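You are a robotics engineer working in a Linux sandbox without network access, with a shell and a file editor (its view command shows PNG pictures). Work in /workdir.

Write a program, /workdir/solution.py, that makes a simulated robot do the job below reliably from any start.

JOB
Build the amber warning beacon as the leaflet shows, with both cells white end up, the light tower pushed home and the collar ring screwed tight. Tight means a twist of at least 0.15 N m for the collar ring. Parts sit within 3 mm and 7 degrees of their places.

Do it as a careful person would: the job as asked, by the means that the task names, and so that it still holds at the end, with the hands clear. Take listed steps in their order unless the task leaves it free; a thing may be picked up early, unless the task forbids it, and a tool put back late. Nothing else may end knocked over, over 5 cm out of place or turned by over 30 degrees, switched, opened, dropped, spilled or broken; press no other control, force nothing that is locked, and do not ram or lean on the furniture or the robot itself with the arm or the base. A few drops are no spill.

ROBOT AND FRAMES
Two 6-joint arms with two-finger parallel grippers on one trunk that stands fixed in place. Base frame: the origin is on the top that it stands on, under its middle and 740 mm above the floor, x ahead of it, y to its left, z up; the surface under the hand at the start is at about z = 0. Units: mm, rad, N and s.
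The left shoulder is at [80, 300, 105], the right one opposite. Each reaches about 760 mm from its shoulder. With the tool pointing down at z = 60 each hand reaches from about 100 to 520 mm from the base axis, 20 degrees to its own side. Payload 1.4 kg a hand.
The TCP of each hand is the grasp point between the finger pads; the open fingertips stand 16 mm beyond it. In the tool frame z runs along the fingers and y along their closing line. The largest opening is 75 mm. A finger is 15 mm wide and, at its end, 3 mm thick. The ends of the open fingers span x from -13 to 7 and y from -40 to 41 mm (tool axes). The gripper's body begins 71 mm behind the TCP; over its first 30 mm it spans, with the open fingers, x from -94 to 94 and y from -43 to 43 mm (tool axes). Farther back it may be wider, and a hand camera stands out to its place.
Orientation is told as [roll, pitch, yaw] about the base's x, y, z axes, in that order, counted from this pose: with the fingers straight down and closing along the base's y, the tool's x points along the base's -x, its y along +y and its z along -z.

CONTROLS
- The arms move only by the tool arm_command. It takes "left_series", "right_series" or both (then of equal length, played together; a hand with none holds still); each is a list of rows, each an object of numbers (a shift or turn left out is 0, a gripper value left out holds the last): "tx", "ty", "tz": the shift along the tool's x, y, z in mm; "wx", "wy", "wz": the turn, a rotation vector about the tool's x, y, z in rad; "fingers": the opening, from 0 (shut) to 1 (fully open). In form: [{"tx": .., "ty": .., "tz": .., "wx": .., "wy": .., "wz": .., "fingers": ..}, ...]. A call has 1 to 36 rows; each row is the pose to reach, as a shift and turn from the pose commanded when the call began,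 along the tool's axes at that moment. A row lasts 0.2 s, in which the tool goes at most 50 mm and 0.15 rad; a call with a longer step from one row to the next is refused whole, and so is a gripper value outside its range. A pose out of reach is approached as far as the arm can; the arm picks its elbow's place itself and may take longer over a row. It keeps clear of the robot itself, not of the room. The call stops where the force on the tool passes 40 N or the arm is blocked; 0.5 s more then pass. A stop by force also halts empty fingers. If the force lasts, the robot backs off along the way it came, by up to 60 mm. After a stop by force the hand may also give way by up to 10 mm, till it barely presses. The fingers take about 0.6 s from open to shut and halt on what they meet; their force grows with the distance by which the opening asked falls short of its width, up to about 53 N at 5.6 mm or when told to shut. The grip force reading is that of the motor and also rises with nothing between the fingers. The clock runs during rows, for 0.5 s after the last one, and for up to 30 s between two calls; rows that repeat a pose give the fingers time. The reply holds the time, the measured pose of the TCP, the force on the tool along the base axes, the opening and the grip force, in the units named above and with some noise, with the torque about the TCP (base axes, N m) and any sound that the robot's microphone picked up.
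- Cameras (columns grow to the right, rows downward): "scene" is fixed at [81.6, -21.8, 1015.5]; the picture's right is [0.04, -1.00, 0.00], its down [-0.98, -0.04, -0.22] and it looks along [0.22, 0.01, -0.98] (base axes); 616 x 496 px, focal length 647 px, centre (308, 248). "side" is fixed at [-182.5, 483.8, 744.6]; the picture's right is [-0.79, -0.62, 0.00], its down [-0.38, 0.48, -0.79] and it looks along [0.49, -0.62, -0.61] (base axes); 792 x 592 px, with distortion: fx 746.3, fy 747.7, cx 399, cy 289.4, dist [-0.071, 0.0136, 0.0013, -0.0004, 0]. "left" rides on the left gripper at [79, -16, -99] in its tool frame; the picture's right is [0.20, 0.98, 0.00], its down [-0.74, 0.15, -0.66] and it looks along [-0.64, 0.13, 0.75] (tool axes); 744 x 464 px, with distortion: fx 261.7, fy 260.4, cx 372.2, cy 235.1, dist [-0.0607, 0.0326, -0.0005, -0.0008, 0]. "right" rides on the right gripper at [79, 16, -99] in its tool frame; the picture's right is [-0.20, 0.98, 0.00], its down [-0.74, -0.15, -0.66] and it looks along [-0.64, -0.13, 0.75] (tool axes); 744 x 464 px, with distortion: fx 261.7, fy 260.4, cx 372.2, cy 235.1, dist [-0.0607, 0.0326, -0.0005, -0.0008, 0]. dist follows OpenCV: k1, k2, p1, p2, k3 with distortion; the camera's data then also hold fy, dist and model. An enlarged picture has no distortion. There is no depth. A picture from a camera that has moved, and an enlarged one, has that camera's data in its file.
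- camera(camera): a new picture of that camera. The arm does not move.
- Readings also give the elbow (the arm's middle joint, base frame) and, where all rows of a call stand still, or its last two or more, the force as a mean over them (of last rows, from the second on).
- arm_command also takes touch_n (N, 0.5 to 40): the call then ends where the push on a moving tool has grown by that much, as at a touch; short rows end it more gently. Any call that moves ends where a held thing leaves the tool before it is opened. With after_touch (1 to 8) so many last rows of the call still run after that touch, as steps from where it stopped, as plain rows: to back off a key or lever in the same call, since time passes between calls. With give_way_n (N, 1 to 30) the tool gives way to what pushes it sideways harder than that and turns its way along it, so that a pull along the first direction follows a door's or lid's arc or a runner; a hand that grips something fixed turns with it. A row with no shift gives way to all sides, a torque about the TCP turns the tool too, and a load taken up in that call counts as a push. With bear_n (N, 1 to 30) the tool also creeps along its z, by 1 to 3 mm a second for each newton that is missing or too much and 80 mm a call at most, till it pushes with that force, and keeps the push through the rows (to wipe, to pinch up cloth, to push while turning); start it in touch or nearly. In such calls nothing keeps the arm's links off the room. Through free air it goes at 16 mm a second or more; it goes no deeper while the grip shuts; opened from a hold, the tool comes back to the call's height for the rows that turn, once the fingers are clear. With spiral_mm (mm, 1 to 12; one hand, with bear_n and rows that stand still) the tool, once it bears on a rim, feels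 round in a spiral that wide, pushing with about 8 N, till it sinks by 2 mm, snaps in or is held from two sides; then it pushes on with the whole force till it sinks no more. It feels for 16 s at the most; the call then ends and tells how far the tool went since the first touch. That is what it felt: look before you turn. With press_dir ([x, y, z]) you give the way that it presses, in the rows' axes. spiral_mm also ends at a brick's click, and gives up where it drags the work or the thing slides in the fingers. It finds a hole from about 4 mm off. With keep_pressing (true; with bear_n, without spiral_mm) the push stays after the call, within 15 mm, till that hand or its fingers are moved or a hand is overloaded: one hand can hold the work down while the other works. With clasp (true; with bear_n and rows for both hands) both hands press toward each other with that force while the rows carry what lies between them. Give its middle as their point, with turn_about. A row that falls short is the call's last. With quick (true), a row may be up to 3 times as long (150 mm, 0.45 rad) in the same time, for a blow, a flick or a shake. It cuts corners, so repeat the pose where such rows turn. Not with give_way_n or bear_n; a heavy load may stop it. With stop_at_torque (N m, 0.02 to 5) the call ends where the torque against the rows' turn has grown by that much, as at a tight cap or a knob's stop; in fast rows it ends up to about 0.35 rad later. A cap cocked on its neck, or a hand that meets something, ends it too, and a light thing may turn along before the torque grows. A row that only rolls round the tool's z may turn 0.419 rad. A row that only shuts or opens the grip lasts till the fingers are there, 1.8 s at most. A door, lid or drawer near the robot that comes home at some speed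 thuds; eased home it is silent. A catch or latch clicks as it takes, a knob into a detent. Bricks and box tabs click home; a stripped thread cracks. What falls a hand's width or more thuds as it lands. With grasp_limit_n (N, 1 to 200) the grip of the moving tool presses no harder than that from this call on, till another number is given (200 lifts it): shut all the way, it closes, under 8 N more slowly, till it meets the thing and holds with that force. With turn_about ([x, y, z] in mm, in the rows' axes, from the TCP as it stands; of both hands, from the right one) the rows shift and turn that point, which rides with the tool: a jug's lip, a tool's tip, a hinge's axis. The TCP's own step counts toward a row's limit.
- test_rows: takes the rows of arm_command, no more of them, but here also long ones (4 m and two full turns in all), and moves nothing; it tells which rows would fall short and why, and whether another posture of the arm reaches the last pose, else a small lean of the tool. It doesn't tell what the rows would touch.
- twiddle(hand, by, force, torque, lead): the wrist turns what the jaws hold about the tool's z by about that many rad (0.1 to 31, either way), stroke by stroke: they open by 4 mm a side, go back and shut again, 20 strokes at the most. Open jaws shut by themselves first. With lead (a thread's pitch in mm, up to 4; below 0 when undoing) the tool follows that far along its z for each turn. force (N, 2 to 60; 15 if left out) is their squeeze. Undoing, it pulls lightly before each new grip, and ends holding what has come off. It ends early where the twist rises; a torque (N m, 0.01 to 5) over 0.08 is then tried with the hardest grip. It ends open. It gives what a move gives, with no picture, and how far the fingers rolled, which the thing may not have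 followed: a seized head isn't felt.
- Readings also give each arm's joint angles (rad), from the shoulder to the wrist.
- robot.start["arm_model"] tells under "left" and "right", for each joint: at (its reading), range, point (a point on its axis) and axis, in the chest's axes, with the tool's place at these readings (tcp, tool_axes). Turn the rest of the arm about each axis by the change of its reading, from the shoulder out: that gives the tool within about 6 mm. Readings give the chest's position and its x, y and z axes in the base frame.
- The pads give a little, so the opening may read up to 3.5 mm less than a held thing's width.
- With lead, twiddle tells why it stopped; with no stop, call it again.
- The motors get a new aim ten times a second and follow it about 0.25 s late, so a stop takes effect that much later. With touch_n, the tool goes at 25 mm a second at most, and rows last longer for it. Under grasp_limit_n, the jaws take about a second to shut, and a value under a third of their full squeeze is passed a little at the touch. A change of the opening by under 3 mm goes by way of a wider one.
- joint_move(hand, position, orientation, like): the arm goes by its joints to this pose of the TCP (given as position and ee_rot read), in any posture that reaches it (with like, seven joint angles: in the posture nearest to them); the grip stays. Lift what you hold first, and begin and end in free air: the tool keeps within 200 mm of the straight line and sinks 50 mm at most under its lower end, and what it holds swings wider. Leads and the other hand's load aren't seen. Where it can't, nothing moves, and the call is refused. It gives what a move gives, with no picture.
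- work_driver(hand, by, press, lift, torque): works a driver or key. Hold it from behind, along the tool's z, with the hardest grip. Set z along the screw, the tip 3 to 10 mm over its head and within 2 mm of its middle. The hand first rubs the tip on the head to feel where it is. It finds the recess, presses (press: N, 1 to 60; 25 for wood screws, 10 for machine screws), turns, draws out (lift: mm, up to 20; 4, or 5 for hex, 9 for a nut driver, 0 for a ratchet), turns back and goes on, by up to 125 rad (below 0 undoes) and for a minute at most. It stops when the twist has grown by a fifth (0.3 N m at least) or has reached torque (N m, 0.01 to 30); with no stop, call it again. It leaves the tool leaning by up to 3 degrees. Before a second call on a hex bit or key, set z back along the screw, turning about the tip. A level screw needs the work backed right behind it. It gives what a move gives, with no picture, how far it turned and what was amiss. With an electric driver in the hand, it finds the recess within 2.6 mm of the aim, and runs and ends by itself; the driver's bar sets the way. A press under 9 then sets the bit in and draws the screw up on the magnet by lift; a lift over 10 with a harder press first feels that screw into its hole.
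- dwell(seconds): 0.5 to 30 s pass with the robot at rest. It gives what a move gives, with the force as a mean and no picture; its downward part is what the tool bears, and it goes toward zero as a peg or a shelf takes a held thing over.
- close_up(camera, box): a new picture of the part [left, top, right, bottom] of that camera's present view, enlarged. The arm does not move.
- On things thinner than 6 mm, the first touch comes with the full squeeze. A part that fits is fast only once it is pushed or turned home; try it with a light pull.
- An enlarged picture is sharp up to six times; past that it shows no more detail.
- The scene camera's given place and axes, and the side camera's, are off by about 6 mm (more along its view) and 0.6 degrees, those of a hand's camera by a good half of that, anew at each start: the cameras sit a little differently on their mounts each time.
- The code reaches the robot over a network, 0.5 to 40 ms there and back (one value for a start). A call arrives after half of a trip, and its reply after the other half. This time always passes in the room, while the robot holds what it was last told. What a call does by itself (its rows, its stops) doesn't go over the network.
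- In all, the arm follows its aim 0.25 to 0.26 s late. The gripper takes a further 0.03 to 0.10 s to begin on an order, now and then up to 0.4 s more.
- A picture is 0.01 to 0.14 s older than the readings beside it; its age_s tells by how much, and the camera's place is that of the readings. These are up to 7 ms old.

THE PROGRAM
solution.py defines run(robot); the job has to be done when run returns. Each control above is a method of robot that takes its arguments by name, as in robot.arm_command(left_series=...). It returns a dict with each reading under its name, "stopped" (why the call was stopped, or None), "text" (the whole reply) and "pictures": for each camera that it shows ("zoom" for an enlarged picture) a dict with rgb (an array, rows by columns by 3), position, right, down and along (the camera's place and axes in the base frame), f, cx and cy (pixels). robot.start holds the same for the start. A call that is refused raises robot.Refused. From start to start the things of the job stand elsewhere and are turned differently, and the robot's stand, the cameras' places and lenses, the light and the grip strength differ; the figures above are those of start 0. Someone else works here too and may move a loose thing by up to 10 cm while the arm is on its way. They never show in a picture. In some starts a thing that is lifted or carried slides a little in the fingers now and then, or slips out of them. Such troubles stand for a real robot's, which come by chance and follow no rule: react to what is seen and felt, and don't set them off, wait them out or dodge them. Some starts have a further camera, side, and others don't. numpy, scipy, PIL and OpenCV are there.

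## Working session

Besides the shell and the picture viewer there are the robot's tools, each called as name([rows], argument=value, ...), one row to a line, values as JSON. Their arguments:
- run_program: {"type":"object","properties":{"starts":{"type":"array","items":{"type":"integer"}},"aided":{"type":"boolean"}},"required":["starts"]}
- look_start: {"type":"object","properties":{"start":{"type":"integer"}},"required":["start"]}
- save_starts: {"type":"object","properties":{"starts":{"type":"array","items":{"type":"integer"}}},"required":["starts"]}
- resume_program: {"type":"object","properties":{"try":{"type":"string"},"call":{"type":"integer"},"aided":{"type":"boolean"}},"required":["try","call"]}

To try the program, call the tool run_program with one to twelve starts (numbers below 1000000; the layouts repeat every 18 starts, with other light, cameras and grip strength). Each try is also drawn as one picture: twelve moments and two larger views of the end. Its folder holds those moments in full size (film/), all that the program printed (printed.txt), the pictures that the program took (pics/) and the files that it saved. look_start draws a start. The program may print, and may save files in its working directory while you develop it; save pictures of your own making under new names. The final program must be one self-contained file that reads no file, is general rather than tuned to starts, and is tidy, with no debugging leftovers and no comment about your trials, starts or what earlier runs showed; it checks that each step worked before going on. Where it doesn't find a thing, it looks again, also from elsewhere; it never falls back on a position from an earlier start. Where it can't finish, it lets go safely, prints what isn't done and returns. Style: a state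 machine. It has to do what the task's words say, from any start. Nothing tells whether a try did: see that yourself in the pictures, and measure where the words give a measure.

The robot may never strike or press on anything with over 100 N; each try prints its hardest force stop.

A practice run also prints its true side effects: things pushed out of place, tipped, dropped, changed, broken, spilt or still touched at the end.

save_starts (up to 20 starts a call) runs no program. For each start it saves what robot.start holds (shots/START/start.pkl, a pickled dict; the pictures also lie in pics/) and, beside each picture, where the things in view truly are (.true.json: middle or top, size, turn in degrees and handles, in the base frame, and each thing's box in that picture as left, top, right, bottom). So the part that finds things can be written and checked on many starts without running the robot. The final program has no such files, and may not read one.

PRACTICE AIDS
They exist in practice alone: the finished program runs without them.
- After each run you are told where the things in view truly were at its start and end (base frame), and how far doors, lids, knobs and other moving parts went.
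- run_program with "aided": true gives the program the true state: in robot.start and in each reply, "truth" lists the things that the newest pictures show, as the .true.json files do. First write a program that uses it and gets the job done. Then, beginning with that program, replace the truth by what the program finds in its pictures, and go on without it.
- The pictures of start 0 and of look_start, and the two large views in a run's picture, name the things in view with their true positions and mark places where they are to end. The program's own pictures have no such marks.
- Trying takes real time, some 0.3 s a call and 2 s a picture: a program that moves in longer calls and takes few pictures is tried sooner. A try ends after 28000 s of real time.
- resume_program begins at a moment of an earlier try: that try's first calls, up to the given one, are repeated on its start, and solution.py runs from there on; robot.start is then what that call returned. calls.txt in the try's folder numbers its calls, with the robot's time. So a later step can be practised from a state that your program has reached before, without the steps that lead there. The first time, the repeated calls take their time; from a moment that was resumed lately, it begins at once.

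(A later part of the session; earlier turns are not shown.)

```bash
cd /workdir && cat src/70_job.py
```

```text
# ---------------------------------------------------------------- the job

EASY, PATIENCE, STAMINA, LEVEL = 2.8, 6, 30, 2.5 * DEG


class Job:
    """The state machine. Each state is a method that gives the next one; `decide` picks the step that is due."""

    def __init__(self, robot):
        self.hands = Hands(Link(robot))
        self.world, self.planner, self.base = self.hands.world, self.hands.planner, self.hands.base
        self.survey = Survey(self.hands.link, self.world)
        self.screwing = Screwing(self.hands, self.world.arms[0])
        self.sited = self.tight = False
        self.placed, self.setback, self.tries = None, None, 0
        self.visits, self.setbacks, self.stagings = (collections.Counter() for _ in range(3))

    def run(self):
        state = self.begin
        while state is not None:
            stage = len(self.waiting), state.__name__
            self.visits[stage] += 1
            if self.setbacks[stage] >= PATIENCE or (self.visits[stage] > STAMINA and state != self.decide):
                state = self.finish
            try:
                state = state()
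            except Setback as setback:
                print(f"{state.__name__}: {setback}")
                self.setback, state = setback, self.recover
                self.setbacks[stage] += 1

    @property
    def waiting(self):
        """The parts that are still to be fitted, in the leaflet's order."""
        return [part for part in self.world.parts if part.kind in SEAT_HEIGHTS and not part.fitted]

    @property
    def due(self):
        """The part whose turn it is; of the two cells, one that is at hand."""
        alike = [part for part in self.waiting if part.kind == self.waiting[0].kind]
        return min(alike, key=lambda part: (part.lost, part.parent is None), default=None)

    @property
    def holding(self):
        return next((arm for arm in self.world.arms if arm.held), None)

    def begin(self):
        for arm in self.world.arms:
            arm.find_fingers()
        self.survey.locate()
        self.world.park()
        return self.decide

    def decide(self):
        due, arm = self.due, self.holding
        if arm and not self.base.lost:
            return self.fit if arm.held is due and self.tries < 2 and not self.base.rough else self.set_aside
        if not arm and any(part.rough and not part.lost for part in self.world.parts):
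            return self.measure
        if self.base.lost or (due and due.lost):
            return self.search
        if self.placed:
            return self.check
        if due is None:
            return self.finish if self.tight else self.screw
        if overturned(due):
            return self.right
        if not self.sited:
            return self.site
        return self.unseat if due.on_boss else self.fetch

    def search(self):
        self.survey.locate()
        for part in (self.base, self.due):
            if part and part.lost:
                self.survey.refuted.clear()
                raise Setback(f"the {part.kind} is nowhere to be seen")
        return self.decide

    def measure(self):
        """Looks from close by at one of the things that have only been seen from afar."""
        hand = self.world.arms[0].pose[:3, 3]
        part = min((part for part in self.world.parts if part.rough and not part.lost),
                   key=lambda part: (part is not self.base, norm(part.middle - hand)))
        try:
            self.hands.inspect(part)
        except Missing:
            self.survey.refuted.append((part.kind, part.middle))
            raise
        if part.on_boss:
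            self.survey.find_holder(part)
        return self.decide

    def site(self):
        """Sets the base where the hand can fit every part and turn the collar."""
        parts = [part for part in self.waiting if not part.lost and not overturned(part)]
        plan = None if self.world.part("tower").fitted else self.planner.site(parts)
        if plan is None or self.carry_out(plan, self.base):
            self.sited = True
        return self.decide

    def right(self):
        """Turns a part that has fallen over a step toward upright."""
        part = self.due
        part.disturbed, plan = True, self.planner.righting(part)
        if plan is None:
            return self.make_room
        self.carry_out(plan, part)
        return self.decide

    def unseat(self):
        """Moves the seal ring off its boss, to where it can be taken by its wall."""
        part = self.due
        plan = self.planner.unseating(part)
        if plan is None:
            return self.make_room
        if plan.arm.calibrated:
            self.hands.unseat(plan.arm, part, plan.grasp, plan.spot)
        else:
            self.hands.calibrate(plan.arm, part)
        return self.decide

    def fetch(self):
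        """Takes the part that is due; if it cannot go to its seat as it lies, it is laid down better first."""
        part = self.due
        cost, plan = self.planner.direct(part)
        if cost > EASY and (plan is None or self.stagings[part] < 1):
            plan = self.planner.staged(part) or plan
        if plan is None or self.stagings[part] > PATIENCE:
            return self.make_room
        if self.carry_out(plan, part) and plan.spot is not None:
            self.stagings[part] += 1
        return self.decide

    def make_room(self):
        """The part that is due cannot be taken. A loose part is moved out of its way; if there is none, the base is
        sited anew, and the hand makes do with less room."""
        clearing = self.planner.clearing(self.due)
        if clearing is None:
            self.sited = False
            self.planner.cramped.add(self.due)
            raise Setback(f"no way to take the {self.due.kind} to its place")
        neighbour, plan = clearing
        self.carry_out(plan, neighbour)
        return self.decide

    def carry_out(self, plan, part):
        """Takes a part as planned, and lays it down if the plan says so. An arm is calibrated before its first use."""
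        if not plan.arm.calibrated:
            self.hands.calibrate(plan.arm, part)
            return False
        self.tries = 0
        self.survey.refuted.clear()
        self.hands.pick(plan.arm, part, plan.grasp)
        if plan.spot is not None:
            self.hands.put_down(plan.arm, plan.spot)
        return True

    def set_aside(self):
        arm = self.holding
        self.sited &= arm.held is not self.base
        self.hands.put_down(arm, self.planner.aside(arm, arm.held))
        return self.decide

    def fit(self):
        hands, arm = self.hands, self.holding
        part = arm.held
        self.tries += 1
        cost, part.seat, release = self.planner.best_seat(arm, part, inverse(part.local), arm.opening, gap=0.4)
        if cost == np.inf:
            return self.set_aside
        hands.insert(arm, part, release)
        home = part.kind != "tower" or hands.link.snapped
        if part.kind == "collar":
            hands.set_on_thread(arm, part)
        hands.release(arm, HANDLING[part.kind].clear)
        part.ride(self.base, self.base.pose @ part.seat)
        self.placed = part
        hands.withdraw(arm)
        return self.check if home and part.kind != "seal" else self.settle

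    def settle(self):
        """Presses the tower home, or centres the seal ring so that it drops onto its shoulder."""
        self.tries += 1
        if self.placed.kind == "tower":
            self.hands.press_on(self.world.arms[0], self.placed, SNAP_FORCES)
        else:
            self.hands.centre_seal(self.world.arms[0])
        return self.check

    def check(self):
        """Looks whether the part that was put in sits in its place. If it does not, the tower and the seal ring are
        settled again; any other part is taken again as it is."""
        part = self.placed
        base, pose = self.hands.inspect(self.base, part)
        error = twist_to(base @ part.seat, pose)
        part.fitted = norm(error[:2]) < 2.8 and -4 < error[2] < 2.2 and norm(error[3:5]) < 7 * DEG
        may_settle = part.kind == "seal" or (part.kind == "tower" and norm(error[:2]) < 4)
        if may_settle and not part.fitted and self.tries < PATIENCE:
            return self.settle
        self.placed = None
        if not part.fitted:
            part.local = inverse(base) @ pose
            raise Setback(f"the {part.kind} does not sit in its place")
        self.world.shunned.clear()
        self.tries = 0
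        return self.level if part.kind == "seal" else self.decide

    def level(self):
        """The seal ring may have rocked the board on its posts in passing; a touch on the tower sets it level again."""
        tower = self.world.part("tower")
        base, pose = self.hands.inspect(self.base, tower)
        if tilt_of(inverse(base) @ pose) < LEVEL or self.tries == 2:
            return self.decide
        self.tries += 1
        self.hands.press_on(self.world.arms[0], tower, LEVEL_FORCES)
        return self.level

    def screw(self):
        if not self.screwing.run_down():
            if self.screwing.turned > 10 * np.pi:
                raise Setback("the collar does not take the thread")
            self.screwing.height()
            return self.decide
        if self.screwing.height() > COLLAR_HOME + 2.5:
            self.screwing.back_off()
            raise Setback("the collar binds before it is home")
        return self.tighten

    def tighten(self):
        twist = self.screwing.tighten()
        self.tight = twist > TIGHT and abs(self.screwing.height() - COLLAR_HOME) < 2.5
        if twist > 2 * SNUG and not self.tight:
            raise Setback("the collar is not tight yet")
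        return self.decide

    def recover(self):
        """Takes stock after a setback: what has left the hand, what has gone missing; then the hand is drawn clear."""
        arm, missing, self.setback = self.holding, getattr(self.setback, "part", None), None
        self.world.shunned += [(arm, arm.joints) for arm in self.world.arms]
        if arm and not self.hands.holds(arm):
            self.dropped(arm, arm.held)
        elif missing and not carried_by(missing, self.world.arms):
            self.miss(missing)
        for arm in self.world.arms:
            if arm.fell_short:
                arm.back_out()
            self.hands.withdraw(arm)
        return self.decide

    def dropped(self, arm, part):
        """A part has left the hand. It is looked for in its seat if it was over that, or else on the table below."""
        self.hands.release(arm, HANDLING[part.kind].width + 4 - arm.opening)
        part.disturbed = True
        if part.seat is not None and norm(part.middle - self.base.middle) < 20:
            part.ride(self.base, self.base.pose @ part.seat)
            self.placed = part
        else:
            part.rest(posed(part.shape, POSTURES[part.kind][0], part.middle, yaw_of(part.pose)), ROUGH)
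            self.sited &= part is not self.base

    def miss(self, part):
        """A part was not seen where it should be. First it is given a closer look, then it is searched for."""
        if part.fitted:
            part.fitted, self.placed = False, part
            return
        lost = part.rough or part.parent is not None
        part.rest(part.pose, ROUGH)
        part.lost, part.disturbed = lost, True
        self.sited &= part is not self.base
        self.placed = None if part is self.placed else self.placed

    def finish(self):
        """Lays down what is still held, takes the hands away, and tells how the job stands."""
        for step in (self.set_aside, self.recover, self.set_aside, self.recover, self.retreat):
            try:
                if self.holding or step == self.retreat:
                    step()
            except Setback as setback:
                print(setback)
        undone = [f"fitting the {part.kind}" for part in self.waiting] + ["tightening the collar"] * (not self.tight)
        print("Not done: " + ", ".join(undone) if undone else "The beacon is built.")

    def retreat(self):
        for arm in self.world.arms:
            self.hands.withdraw(arm)
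        arm = self.world.arms[0]
        self.world.travel(arm, max((arm.lookout(*lookout) for lookout in LOOKOUTS),
                                   key=lambda q: self.world.room(arm, q, FULL_OPENING)))


def run(robot):
    Job(robot).run()
```

```bash
cd /workdir && cat src/50_plan.py
```

```text
# ---------------------------------------------------------------- choosing grasps and places

class Handling:
    """How a kind of part is taken and put in: its width, the height of the fingertips above its foot (`lying`: along
    it), how much wider the fingers open to take it and to leave it, and their force. On the way down it is lined up
    at the heights `stops` above its seat, could catch at the heights `rims`, and is let go at one of `releases`."""

    def __init__(self, width, tips, spare, clear, force, stops=(), rims=(), releases=(0,), lying=None):
        self.width, self.tips, self.spare, self.clear, self.force = width, tips, spare, clear, force
        self.stops, self.rims, self.releases, self.lying = stops, rims, releases, lying


HANDLING = {
    "base": Handling(54.6, 22.0, 20, 20, 25),
    "cell": Handling(15.0, 18.0, 16, 4.5, 20, (26, 18), (NECK_TOP - WELL_FLOOR,), (3, 7, 10), lying=19.5),
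    "board": Handling(12.0, 4.6, 16, 5, 20, (20, 11), (POST_TIP - POST_SHOULDER,)),
    "tower": Handling(13.0, 14.0, 16, 5, 30, (22, 12.5), (BLADE_LENGTH,), (3,), lying=10.5),
    "seal": Handling(4.4, 1.3, 14, 3.2, 38, (64, 30), (), (22, 28)),
    "lens": Handling(44.0, 22.0, 20, 12, 15, (62, 22, 7), (17.3, 3.3)),
    "collar": Handling(58.5, 8.0, 16, 13, 35, (72, 52, 38, 14), (46.8, 10), (1,)),
}
# A part that has fallen over, by its kind and its quarter turns: where along its axis it is taken, its width there,
# and between which tilts, in degrees, it is let go so that it comes to rest nearer to upright.
RIGHTING = {
    ("cell", 2): (13.0, 15.0, (88, 120)),
    ("board", 1): (0.6, 37.1, (0, 55)), ("board", 2): (0.6, 37.1, (55, 76)),
    ("lens", 1): (40.0, 43.2, (0, 14)), ("lens", 2): (40.0, 43.2, (92, 120)),
    ("collar", 1): (9.0, 58.5, (0, 35)), ("collar", 2): (9.0, 58.5, (86, 97)),
}
PINCH_WIDTH, PINCH_DEPTH, PINCH_LIFT, SLAB_SPOT = 49.7, 6.3, 20.0, np.array([80.0, 0, HOLDER_TOP])
TIP_EDGE, TIP_HALF = np.array([1.15, 0, FINGERTIP]), 5.85
YAWS, SKEWS, HOVER = np.arange(24) * 15 * DEG, np.array([0, -13, 13, -26, 26]) * DEG, 25.0


def pitched(yaw, pitch):
    return rot(UP * yaw) @ rot([0, pitch, 0]) @ TOOL_DOWN


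def overturned(part):
    return (part.kind, part.quarters) in RIGHTING


class Grasp:
    """The pose of the tool in a part's frame, at the `approach` and (`local`) once the closing fingers have turned
    the part by `skew`. Grasps of one `family` lead to the same choice of poses at the seat."""

    def __init__(self, part, tip, yaw, pitch, width, cost, family, skew=0.0):
        turn, to_part = pitched(yaw, pitch), inverse(part.level)
        tool = frame(tip + UP * TIP_HALF * abs(np.sin(pitch)) - turn @ TIP_EDGE, turn)
        self.local, self.approach = to_part @ tool, to_part @ upright(tip, skew) @ frame(-tip) @ tool
        self.width, self.family = width, family
        self.cost = cost + 12 * max(abs((part.pose @ self.local)[2, 1]) - 0.05, 0) + 5 * abs(skew)
        handling, self.span = HANDLING[part.kind], width + 26 * abs(skew)
        self.opening = min(self.span + (handling.clear if part.parent else handling.spare), FULL_OPENING)
        self.rise = max(part.points[:, 2].max() - tip[2], 0) + 14


def grasps(part, final=False):
    """The ways of taking a part as it is or, if `final`, for putting it on its seat. The seal ring is taken by its
    wall; round its boss there is no room for that, and it is pinched from outside."""
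    handling, pose, skews = HANDLING[part.kind], part.level, [0.0] if part.parent else SKEWS
    if overturned(part):
        return righting_grasps(part)
    if part.quarters:
        footward = np.arctan2(-pose[1, 2], -pose[0, 2])
        tip = apply(pose, UP * handling.lying) * [1, 1, 0] + UP * max(pose[2, 3] - 5.0, 1.8)
        return [Grasp(part, tip, footward + back * np.pi, pitch * DEG, handling.width,
                      abs(pitch - (35 if back else -35)) / 30 + 3 * back, (back, pitch), skew)
                for skew in skews for back in (0, 1) for pitch in (-35, -30, -24, -18, -12, -6, 0, 12, 24, 30, 35)]
    tip, pitches = pose[:3, 3] + UP * handling.tips, (0, -12, -24, -35, 15)
    if part.on_boss and not final:
        tip[2] = max(pose[2, 3] - PINCH_DEPTH, HOLDER_TOP + 1.3)
        return [Grasp(part, tip, yaw, pitch * DEG, PINCH_WIDTH, abs(pitch) / 25, (yaw, pitch))
                for yaw in YAWS for pitch in pitches]
    if part.kind == "seal":
        return [Grasp(part, apply(pose @ upright(0 * UP, yaw), [0, side * SEAL_WALL, handling.tips]),
                      yaw_of(pose) + yaw, pitch * DEG, handling.width, abs(pitch) / 15, (side, pitch))
                for yaw in YAWS for side in (-1, 1) for pitch in pitches]
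    if part.kind in ("board", "tower"):
        widths = (12.0, 17.0) if part.kind == "board" else (13.0, 13.0)
        return [Grasp(part, tip, yaw_of(pose) + k * np.pi / 2, pitch * DEG, widths[k % 2], abs(pitch) / 25,
                      (k, pitch), skew) for skew in skews for k in range(4) for pitch in pitches]
    return [Grasp(part, tip, yaw_of(pose) + yaw, pitch * DEG, handling.width, abs(pitch) / 25,
                  (yaw, pitch) if part.shape.period else pitch) for yaw in YAWS for pitch in pitches]


def righting_grasps(part):
    """The ways of taking an overturned part across its middle; the camera sees it best at a pitch above zero."""
    (along, width, _), pose, found = RIGHTING[part.kind, part.quarters], part.level, []
    yaws = YAWS if part.quarters == 2 else np.arctan2(pose[1, 2], pose[0, 2]) + np.array([0, np.pi])
    for yaw, pitch in itertools.product(yaws, np.array([-44, -36, -24, 0, 24, 32, 38, 44]) * DEG):
        tip = apply(pose, UP * along) + 5 * pitched(yaw, pitch)[:, 2] - UP * TIP_HALF * abs(np.sin(pitch))
        grasp = Grasp(part, tip, yaw, pitch, width, 1 - pitch, pitch if part.quarters == 2 else (yaw, pitch))
        if part.shape.distance(apply(grasp.local, hand_spheres(round(width + 1), "right")[:, :3])).min() > 0:
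            found.append(grasp)
    return found


class Plan:
    """An arm takes a part by `grasp` and puts it at `seat` on the base, or else down at `spot` on the table."""

    def __init__(self, arm, grasp, seat=None, release=0.0, spot=None):
        self.arm, self.grasp, self.seat, self.release, self.spot = arm, grasp, seat, release, spot


class Planner:
    """Chooses grasps and places. To take a part that is `cramped`, the hand may pass more closely by other things."""

    def __init__(self, world):
        self.world, self.arms, self.base, self.cramped = world, world.arms, world.base, set()

    def strain(self, arm, tool, opening, gap, load=None, skip=()):
        """How awkward a pose of the tool is; infinite where it is out of reach or nearer than `gap` to anything.
        Postures near those in which something went wrong count as more awkward."""
        q = arm.joints_for(tool, 3 * DEG)
        if q is None or lowest(self.world.hand(arm, q, opening)) < 1.2:
            return np.inf
        room = self.world.room(arm, q, opening, load, skip)
        if room < gap:
            return np.inf
        return (2 * max(0, 1 - arm.slack(q) / (20 * DEG)) ** 2 + 2 * max(0, 1 - room / (4 * gap)) ** 2
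                + 0.15 * abs(q[5]) + 0.15 * abs(q[4])
                + sum(np.exp(-norm(q - failed) ** 2 / 0.1) for other, failed in self.world.shunned if other is arm))

    def pick_cost(self, arm, part, tool, grasp):
        """The fingertips may come close to what the part rests on, be that the base or the holder."""
        gap, skip = 0.5 if part.parent else 1.0 if part in self.cramped else 3.0, [part]
        if part.kind == "seal" and (part.on_boss or self.strain(arm, tool, grasp.opening, 0.5, skip=skip) < np.inf):
            skip.append(self.world.holder)
        cost = grasp.cost + self.strain(arm, tool, grasp.opening, gap, skip=skip)
        if cost < np.inf:
            cost += 0.3 * self.strain(arm, shifted(tool, UP * grasp.rise), grasp.opening, 1.5 * gap, skip=skip)
            cost += self.screening(part, tool @ inverse(grasp.local), (tool @ arm.mount)[:3, 3])
        return cost

    def screening(self, part, pose, eye):
        """How much it counts that other things hide a part at this pose from an eye."""
        centre, shares = apply(pose, part.shape.cloud.mean(0)), np.linspace(0.3, 0.9, 12)
        line = eye + shares[:, None] * (centre - eye)
        gaps = [(other.shape.distance(apply(inverse(other.pose), line)) / shares).min()
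                for other in self.world.around(part, centre) if not carried_by(part, [other, other.parent])
                and not carried_by(other, [part]) and (part.kind, other.kind) != ("seal", "holder")]
        return float(np.clip(2 - min(gaps, default=np.inf) / 5, 0, 3))

    def seats(self, part):
        """Where a part may go, in the base's frame."""
        fitted = [other for other in self.world.parts if other.fitted]
        if part.kind == "cell":
            taken = [other.local[0, 3] for other in fitted if other.kind == "cell"]
            places = [(x, 0, WELL_FLOOR) for x in (-WELL_X, WELL_X) if all(abs(x - other) > 5 for other in taken)]
        else:
            places = [(0, 0, SEAT_HEIGHTS[part.kind])]
        return [upright(place, yaw) for place in places for yaw in ((0, np.pi) if part.shape.period else YAWS)]

    def best_seat(self, arm, part, local, width, enough=0.0, gap=1.0):
        """The cost, seat and height of release that suit a part held with the tool at `local`."""
        handling, best = HANDLING[part.kind], (np.inf, None, None)
        opening = min(width + handling.clear, FULL_OPENING)
        for seat, (rank, release) in itertools.product(self.seats(part), enumerate(handling.releases)):
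            tool = self.base.pose @ seat @ local
            cost = 0.5 * rank
            if cost < best[0]:
                cost += self.strain(arm, shifted(tool, UP * release), opening, gap, skip=[part])
            if cost < best[0]:
                cost += 0.3 * self.strain(arm, shifted(tool, UP * handling.stops[0]), opening, 2 * gap, skip=[part])
            if cost < best[0]:
                best = cost, seat, release
            if best[0] < enough:
                break
        return best

    def picks(self, part):
        """The best way of taking a part for each arm and family of grasps, as (cost, arm, grasp), best first."""
        best = {}
        for arm, grasp in itertools.product(self.arms, grasps(part)):
            cost = self.pick_cost(arm, part, part.pose @ grasp.approach, grasp) + arm.handicap
            if cost < best.get((arm, grasp.family), [np.inf])[0]:
                best[arm, grasp.family] = cost, arm, grasp
        return sorted(best.values(), key=first)

    def direct(self, part):
        """The best plan that takes a part from where it is to its seat, if there is one."""
        best = np.inf, None
        for cost, arm, grasp in self.picks(part):
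            if cost < best[0]:
                more, seat, release = self.best_seat(arm, part, grasp.local, grasp.width)
                if cost + more < best[0]:
                    best = cost + more, Plan(arm, grasp, seat, release)
        return best

    def spots(self, part, ideal, room=20.0):
        """Places on the table with this much room round a part, those nearest to `ideal` first."""
        reach = np.linalg.norm(part.points[:, :2] - part.pose[:2, 3], axis=1).max()
        places = np.array([(x, y, 2.0) for x in range(130, 421, 15) for y in range(-480, 121, 15)], float)
        for thing in self.world.fixtures + self.world.obstacles + self.world.parts:
            if not carried_by(thing, [part]):
                places = places[thing.shape.distance(apply(inverse(thing.pose), places)) > reach + thing.margin + room]
        return places[np.argsort(np.linalg.norm(places[:, :2] - ideal[:2], axis=1))] * [1, 1, 0]

    def moved(self, part, place, turn):
        """The pose of a part when it is turned and set down at another place on the table."""
        pose = frame(place, rot(UP * turn) @ part.level[:3, :3])
        return shifted(pose, -UP * apply(pose, part.shape.cloud)[:, 2].min())

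    def finals(self, part, within=0.0):
        """The grasps by which a part can be seated, as (cost, arm, grasp): the best, and all within so much of it."""
        options = [(grasp.cost + arm.handicap, arm, grasp)
                   for arm, grasp in itertools.product(self.arms, grasps(part, final=True))]
        seat_costs, found, best = {}, [], np.inf
        for cost, arm, grasp in sorted(options, key=first):
            if cost > best + within:
                break
            if (arm, grasp.family) not in seat_costs:
                seat_costs[arm, grasp.family] = self.best_seat(arm, part, grasp.local, grasp.width, enough=0.5)[0]
            found.append((cost + seat_costs[arm, grasp.family], arm, grasp))
            best = min(best, found[-1][0])
        return sorted((item for item in found if item[0] < min(best + within + 1e-6, np.inf)), key=first)

    def carry(self, part, picks, pose, limit):
        """The best of these picks by which a part can also be set down at `pose`, as a plan."""
        costs = [(cost + self.pick_cost(arm, part, pose @ grasp.local, grasp) - grasp.cost, arm, grasp)
                 for cost, arm, grasp in picks]
        cost, arm, grasp = min(costs, key=first, default=(np.inf, None, None))
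        return Plan(arm, grasp, spot=pose) if cost < np.inf and cost < picks[0][0] + limit else None

    def staged(self, part):
        """A plan that sets a part down where and how it can be taken straight to its seat, if there is one."""
        finals, picks = self.finals(part, 0.3), self.picks(part)[:4]
        finals = finals[::max(1, len(finals) // 6)]
        for limit in (0.8, 2.0, 6.0) if finals and picks else ():
            ideal = finals[0][1].before(part.pose[:3, 3], 310)
            for place, turn in itertools.product(self.spots(part, ideal)[:120:4], sorted(wrapped(YAWS), key=abs)):
                pose = self.moved(part, place, turn)
                if any(self.pick_cost(arm, part, pose @ grasp.local, grasp) < grasp.cost + limit
                       for _, arm, grasp in finals):
                    plan = self.carry(part, picks, pose, limit)
                    if plan:
                        return plan
        return None

    def clearing(self, part):
        """The nearest loose part that can be moved away from this one, with the plan for it; None if there is none."""
        loose = [other for other in self.world.around(part, part.middle)
                 if other.kind in SEAT_HEIGHTS and not (other.parent or other.lost or other.on_boss)]
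        for other in sorted(loose, key=lambda other: norm(other.middle - part.middle)):
            picks = self.picks(other)[:4]
            for limit, (_, arm, _) in itertools.product((1.0, 4.0), picks[:1]):
                for place in self.spots(other, arm.before(other.middle, 300), 30)[:300:3]:
                    if min(norm(place - thing.middle) for thing in (part, self.base)) > 130:
                        pose = self.moved(other, place, arm.bearing(place) - arm.bearing(other.middle))
                        plan = self.carry(other, picks, pose, limit)
                        if plan:
                            return other, plan
        return None

    def righting(self, part):
        """A plan that swings an overturned part toward upright and lets it go as close to the table as the hand
        can be. Failing that, one that lays it down with its foot toward the front, where this is easier."""
        picks, (least, most), options = self.picks(part), RIGHTING[part.kind, part.quarters][2], []
        for (cost, arm, grasp), pitch in itertools.product(picks, np.arange(-76, 77, 2) * DEG):
            tool, hand = frame(rotation=pitched(0, pitch)), hand_spheres(round(grasp.opening), arm.side)
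            pose = tool @ inverse(grasp.local)
            foot, tilt = apply(pose, part.shape.cloud)[:, 2].min(), tilt_of(pose) / DEG
            drop = max(foot + 4 - lowest(np.c_[apply(tool, hand[:, :3]), hand[:, 3]]), 0)
            if least <= tilt <= most:
                options.append((cost + drop / 8 + (tilt - least) / 10, arm, grasp, shifted(pose, UP * (drop - foot))))
        places = {arm: self.spots(part, arm.before(part.middle, 320), 45)[:100:5] for arm in self.arms}
        for _, arm, grasp, posture in sorted(options, key=first)[:40]:
            for place, yaw in itertools.product(places[arm], YAWS):
                spot = posed(part.shape, posture, place, yaw)
                if all(self.strain(arm, shifted(spot, UP * height) @ grasp.local, grasp.opening, 8, skip=[part]) < 1.2
                       for height in (0, HOVER)):
                    return Plan(arm, grasp, spot=spot)
        arm, footward = self.arms[0], np.arctan2(-part.pose[1, 2], -part.pose[0, 2])
        for off, place in itertools.product((0, 0.7, -0.7, 1.4, -1.4), places[arm]):
            plan = self.carry(part, picks, self.moved(part, place, arm.bearing(place) + off - footward), 6.0)
            if plan:
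                return plan
        return None

    def unseating(self, part):
        """A plan that takes the seal ring from its boss straight across to the holder's slab, or else to the table."""
        holder, picks = self.world.holder, self.picks(part)[:30]
        slab = [] if holder.lost else [apply(holder.pose, SLAB_SPOT)]
        for limit, place in itertools.product((2.5, 6.0), slab + list(self.spots(part, part.middle)[:40:4])):
            shift = place + UP * (PINCH_DEPTH + 2.7) - part.pose[:3, 3]
            way = [share * shift * [1, 1, 0] + UP * PINCH_LIFT for share in (0.25, 0.5, 0.75, 1)] + [shift]
            for cost, arm, grasp in picks:
                tools = (shifted(part.pose @ grasp.local, step) for step in way)
                if all(cost + self.strain(arm, tool, grasp.opening, 3, skip=[part, holder]) < picks[0][0] + limit
                       for tool in tools):
                    return Plan(arm, grasp, spot=shifted(part.pose, shift))
        return None

    def aside(self, arm, part):
        """A free place at which the held part can be laid down, or else be let go as it is, close to the table."""
        spots = self.spots(part, arm.before(part.middle, 300))[:160:8]
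        as_held, opening = shifted(part.pose, -UP * part.points[:, 2].min()), min(arm.opening + 12, FULL_OPENING)
        postures = [posture for posture in POSTURES[part.kind] if posture[2, 3] < 10] + [as_held]
        for posture, drop, place, yaw in itertools.product(postures, (0, 4, 10), spots, YAWS):
            spot = shifted(posed(part.shape, posture, place, yaw), UP * drop)
            if all(self.strain(arm, shifted(spot, UP * height) @ inverse(part.local), opening, 3, skip=[part]) < 2
                   for height in (0, HOVER)):
                return spot
        raise Setback(f"no place to lay the {part.kind} down")

    def astride(self, yaw, tips, base=None):
        """The tool pointing down along the beacon's axis, with the fingertips at this height."""
        turn, base = rot(UP * yaw) @ TOOL_DOWN, self.base.pose if base is None else base
        return frame(apply(base, UP * tips) - turn @ TIP_EDGE, turn)

    def outward(self, arm):
        return arm.bearing(self.base.middle)

    def free_yaws(self, arm):
        """The longest run of yaws, in clockwise order, through which the hand can turn astride the beacon."""
        def is_free(yaw):
            return self.strain(arm, self.astride(yaw, 45), 72, 8, skip=[self.base]) < np.inf

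        runs = itertools.groupby(self.outward(arm) + np.arange(120, -121, -6) * DEG, is_free)
        return max((list(run) for free, run in runs if free), key=len, default=[])

    def stroke(self, arm):
        yaws = self.free_yaws(arm)
        if len(yaws) < 12:
            raise Setback("no room to turn the hand about the beacon")
        return yaws

    def hemmed_in(self, part):
        """Whether there is no easy way to take a part."""
        return all(self.pick_cost(arm, part, part.pose @ grasp.approach, grasp) > grasp.cost + 2.5
                   for arm, grasp in itertools.product(self.arms, grasps(part)))

    def site_cost(self, pose, parts, limit=np.inf):
        """How awkward it is to fit these parts with the base at this pose. Near the trunk the arm has little room."""
        base, mark = self.base, self.base.mark
        base.mark = Landmark(pose, NUDGED)
        strokes = len(self.free_yaws(self.arms[0]))
        total = 4 * max(0, 1 - strokes / 34) + max(0, 260 - norm(pose[:2, 3])) / 60 if strokes > 15 else np.inf
        for part in sorted(parts, key=lambda part: not part.quarters):
            if total < limit:
                total += min(map(first, self.finals(part)), default=np.inf) + 8 * self.hemmed_in(part)
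        base.mark = mark
        return total

    def site(self, parts):
        """A plan that sets the base where these parts are easier to fit; None if it stands well enough."""
        base, picks = self.base, self.picks(self.base)
        best = self.site_cost(base.pose, parts) - 1.2, None
        if not picks or best[0] < 0.4 * len(parts) - 1.2:
            return None
        arm, here = self.arms[0], base.middle
        places = [here, *self.spots(base, arm.before(here, 285))[:240:6]]
        for place, side in itertools.product(places, (-30 * DEG, 30 * DEG)):
            turn = wrapped(arm.bearing(place) + side - yaw_of(base.pose), np.pi)
            pose, effort = self.moved(base, place, turn), norm(place - here) / 300
            cost = effort + self.site_cost(pose, parts, best[0] - effort)
            plan = self.carry(base, picks[:12], pose, 2.0) if cost < best[0] else None
            if plan:
                best = cost, plan
        return best[1]

    def viewpoints(self, arm, part, yaws=(0, -0.7, 0.7, -1.4, 1.4)):
        """Poses of the tool from which the hand's camera sees a part well, the best first."""
        target = part.middle + UP * self.world.top(part)
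        for gap, yaw, pitch in itertools.product((40, 60, 85), yaws, (0, -18, -35, -50)):
            turn = pitched(arm.bearing(target) + yaw, pitch * DEG)
            tool = frame(target - turn @ [12, 0, FINGERTIP + gap], turn)
            if self.strain(arm, tool, FULL_OPENING, 12) < 3:
                yield tool
```

```bash
cd /workdir && cat src/40_world.py && cat src/00_head.py
```

```text
# ---------------------------------------------------------------- the table and what stands on it

LEAFLET = "cell", "cell", "board", "tower", "seal", "lens", "collar"
ROUGH = np.array([12.0, 12.0, 0.3, 0.004, 0.004, 1.5])
NUDGED = np.array([1.5, 1.5, 0.3, 0.004, 0.004, 0.04])
TRAVEL_HEIGHTS, AMPLE_ROOM, SCANT_ROOM = (50, 85, 110, 135, 170), 20.0, 9.0
FOOT_PLATE = Box((-48, -102, 0), (28, 102, 8))


class Obstacle:
    """Something to keep away from; `margin` allows for how roughly its place is known."""

    def __init__(self, solids, pose=np.eye(4), margin=0.0):
        self.shape, self.pose, self.margin, self.parent = Shape([], solids), pose, margin, None


class Part:
    """A thing of the job. It rests somewhere (`mark`), or it rides at `local` on a hand or on the base."""

    def __init__(self, kind):
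        self.kind, self.shape = kind, SHAPES[kind]
        self.seat, self.fitted, self.disturbed = None, False, False
        self.rest(frame(-1000 * UP), ROUGH)
        self.lost = True

    def rest(self, pose, spread):
        self.mark, self.parent, self.local, self.margin = Landmark(pose, spread), None, None, spread[0]
        self.lost = False

    def ride(self, parent, pose):
        self.mark, self.parent, self.local, self.margin = None, parent, inverse(parent.pose) @ pose, 0.0

    @property
    def rough(self):
        """Whether it has not been seen from close by since it was found."""
        return self.margin >= ROUGH[0]

    @property
    def middle(self):
        return middle_of(self.shape, self.pose)

    @property
    def pose(self):
        return self.mark.pose if self.parent is None else self.parent.pose @ self.local

    @property
    def points(self):
        return apply(self.pose, self.shape.cloud)

    @property
    def postures(self):
        return POSTURES[self.kind] + FALLEN.get(self.kind, []) * self.disturbed

    @property
    def quarters(self):
        return quarters_of(self.pose)

    @property
    def level(self):
        """Its pose if it did not lean."""
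        lean = tilt_of(self.pose) - self.quarters * np.pi / 2
        return nudged(self.pose, np.r_[0, 0, 0, lean * unit(np.cross(self.pose[:3, 2], UP))])

    @property
    def on_boss(self):
        """Whether it is the seal ring as it comes, round the boss of its holder."""
        return self.kind == "seal" and self.parent is None and self.pose[2, 3] > HOLDER_TOP + 4


class World:
    """Knows what is where, and finds clear ways for the arms."""

    def __init__(self, arms):
        self.arms, self.obstacles, self.shunned = arms, [], []
        self.parts = [Part(kind) for kind in ("base", *LEAFLET, "holder")]
        self.base, self.holder = self.parts[0], self.parts[-1]
        arms[0].idle = arms[0].lookout(0, 170)
        self.parked = {arm: arm.outline(arm.idle) for arm in arms}
        self.fixtures = [Obstacle([Tube(52, 0, 45), Tube(42, 0, 110), Tube(25, 0, 600)])]
        self.fixtures += [Obstacle([PEDESTAL, FOOT_PLATE], frame(arm.foot * [1, 1, 0])) for arm in arms]

    def part(self, kind):
        return next(part for part in self.parts if part.kind == kind)

    def figure(self, part):
        """The shape by which a part is recognised, with all that has been fitted to it."""
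        riders = [other for other in self.parts if other.parent is part and other.fitted]
        edges = [Moved(edge, rider.local) for rider in riders for edge in rider.shape.edges]
        solids = [Moved(solid, rider.local) for rider in riders for solid in rider.shape.solids]
        return Shape(part.shape.edges + edges, part.shape.solids + solids, part.shape.period * (1 + (len(riders) == 1)))

    def around(self, part, place):
        """The other parts that are close to the vertical through a place."""
        return [other for other in self.parts
                if other is not part and np.linalg.norm((other.points - place)[:, :2], axis=1).min() < 85]

    def top(self, part):
        """The height of a part with all that rides on it."""
        return max(other.points[:, 2].max() for other in self.parts if carried_by(other, [part]))

    def hand(self, arm, q, opening, load=None):
        """The hand at these joint angles as spheres, with what it carries: a (shape, pose in the tool frame)."""
        rows = hand_spheres(round(opening), arm.side)
        if load:
            cloud = apply(load[1], load[0].cloud)
            rows = np.vstack([rows, np.c_[cloud, np.zeros(len(cloud))]])
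        return np.c_[apply(arm.pose_at(q), rows[:, :3]), rows[:, 3]]

    def room(self, arm, q, opening, load=None, skip=()):
        """The least gap between the arm at these joint angles and anything but the table and the parts in `skip`.
        One arm works at a time; the other waits in its idle posture."""
        hand, links = self.hand(arm, q, opening, load), arm.link_spheres(q)
        body = np.vstack([hand, links])
        gaps = [arm.own_gap(q, opening) - 12, arm.own_gap(q + arm.errors[:6], opening) - 6, lowest(links) - 15]
        skip = [*skip, arm]
        for thing in self.fixtures + self.obstacles + self.parts:
            if not carried_by(thing, skip):
                spheres = hand if thing in self.fixtures[1:] else body
                gaps.append(gap_to(spheres, thing.shape, thing.pose) - thing.margin)
        for other in self.arms:
            if other is not arm:
                gaps.append(sphere_gap(body[body[:, 3] > 0], self.parked[other]) - 25)
        return min(gaps)

    def raised(self, arm, q, opening, load, height):
        """The posture with the hand lifted until all of it is `height` above the table."""
        low, high = np.minimum(arm.limits[:, 0] + 0.06, q), np.maximum(arm.limits[:, 1] - 0.06, q)
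        for _ in range(30):
            if lowest(self.hand(arm, q, opening, load)) >= height:
                break
            higher = arm.solve(shifted(arm.chain(q)[0], 9 * UP))
            q = np.clip(q - [0, 0.025, 0, 0, 0, 0] if higher is None else higher, low, high)
        return q

    def ways(self, arm, goal, opening, load):
        """Lists of postures that lead to `goal`, each with the room that it should leave: over the top of the parts
        at first, then by ever wider detours."""
        start, chance = arm.joints, np.random.default_rng(0)
        if norm(arm.pose_at(goal)[:3, 3] - arm.pose[:3, 3]) < 60:
            yield [goal], AMPLE_ROOM
        heights = TRAVEL_HEIGHTS if load else TRAVEL_HEIGHTS[1:] + TRAVEL_HEIGHTS[:1]
        ends = [[self.raised(arm, q, opening, load, height) for q in (start, goal)] for height in heights]
        for room, (height, (a, b)) in itertools.product((AMPLE_ROOM, SCANT_ROOM), zip(heights, ends)):
            count = int(np.abs(b - a).max() / 0.35) + 2
            yield [self.raised(arm, q, opening, load, height) for q in np.linspace(a, b, count)] + [goal], room
        ends.append([start, goal])
        for spread in np.linspace(0.1, 1.0, 400):
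            a, b, height = chance.choice(ends)[0], chance.choice(ends)[1], chance.choice(TRAVEL_HEIGHTS[:2])
            detour = chance.normal(0, spread * np.array([0.3, 0.4, 0.5, 0.6, 0.5, 0.5]))
            vias = [np.clip(a + share * (b - a) + detour, *(arm.limits + [0.1, -0.1]).T)
                    for share in np.sort(chance.random(chance.integers(1, 3)))]
            if all(arm.solve(arm.chain(q)[0]) is not None and abs(q[4]) < 1.2 for q in vias):
                yield [a] + [self.raised(arm, q, opening, load, height) for q in vias] + [b, goal], SCANT_ROOM

    def route(self, arm, goal, opening):
        """Postures that lead to `goal` with room to spare."""
        start, load = arm.joints, arm.held and (arm.held.shape, arm.held.local)
        opening = max(opening, arm.opening)
        needed = [self.room(arm, q, opening, load) - 2 for q in (start, goal)]
        floor = min(AMPLE_ROOM, *(lowest(self.hand(arm, q, opening, load)) - 2 for q in (start, goal)))

        def clear(q, room):
            gap = min(room, *(least + 2 * room * np.abs(q - end).max() for least, end in zip(needed, (start, goal))))
            return lowest(self.hand(arm, q, opening, load)) > floor and self.room(arm, q, opening, load) > gap

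        for waypoints, room in self.ways(arm, goal, opening, load):
            legs = zip([start] + waypoints, waypoints)
            steps = np.vstack([np.linspace(a, b, int(np.abs(b - a).max() / 0.04) + 2)[1:] for a, b in legs])
            if all(clear(q, room) for offset in (4, 0, 2, 6, 1, 3, 5, 7) for q in steps[offset::8]):
                return waypoints
        self.shunned += [(arm, goal)] * 3
        raise Setback(f"no clear way for the {arm.side} arm")

    def travel(self, arm, goal, fingers=None):
        """Takes an arm to a pose, or to joint angles."""
        q = goal if goal.ndim == 1 else arm.joints_for(goal)
        if q is None:
            raise Setback(f"a pose is out of the {arm.side} arm's reach")
        for other in self.arms:
            if other is not arm and np.abs(other.joints - other.idle).max() > 0.1:
                self.travel(other, other.idle)
        waypoints = self.route(arm, q, fingers or 0)
        kept = [b for a, b in zip([arm.joints] + waypoints, waypoints) if np.abs(b - a).max() > 1e-6]
        arm.sweep(kept or [q], fingers)

    def park(self):
        """Lets each arm wait as far to its own side as there is room for."""
        for arm, side in zip(self.arms[::-1], (1, -1)):
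            postures = [arm.lookout(side * swing, 170) for swing in (30, 22, 15, 8)]
            idle = next((q for q in postures if self.room(arm, q, FULL_OPENING) > 15), arm.idle)
            if arm.side == "left":
                self.travel(arm, idle)
            arm.idle, self.parked[arm] = idle, arm.outline(idle)


def middle_of(shape, pose):
    """The point on the table under the middle of a thing."""
    return apply(pose, UP * (shape.cloud[:, 2].min() + shape.cloud[:, 2].max()) / 2) * [1, 1, 0]


def carried_by(thing, others):
    """Whether a thing is one of the others, or rides on one of them."""
    return thing in others or (getattr(thing, "parent", None) is not None and carried_by(thing.parent, others))


def gap_to(spheres, shape, pose):
    return float((shape.distance(apply(inverse(pose), spheres[:, :3])) - spheres[:, 3]).min())


def sphere_gap(some, others):
    return float((np.linalg.norm(some[:, None, :3] - others[:, :3], axis=-1) - some[:, None, 3] - others[:, 3]).min())


def lowest(spheres):
    return float((spheres[:, 2] - spheres[:, 3]).min())


"""Builds the amber warning beacon: cells, flasher board, light tower, seal ring, lens and collar ring.

Parts are found in the fixed cameras and then measured in enlarged hand-camera pictures by fitting their
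outlines. The same pictures calibrate each arm, whose readings are some degrees off. A state machine takes the
leaflet's steps in order, looks at the result of each one, and repeats what did not work.
Units: mm, rad, N. Poses are 4 x 4 matrices in the base frame.
"""
import collections
import functools
import itertools

import cv2
import numpy as np
from scipy import ndimage

UP = np.array([0.0, 0.0, 1.0])
DEG = np.pi / 180


class Setback(Exception):
    """A step did not work out; the state machine looks again and decides what to repeat."""


class Missing(Setback):
    def __init__(self, part):
        super().__init__(f"the {part.kind} is not where it was expected")
        self.part = part
```

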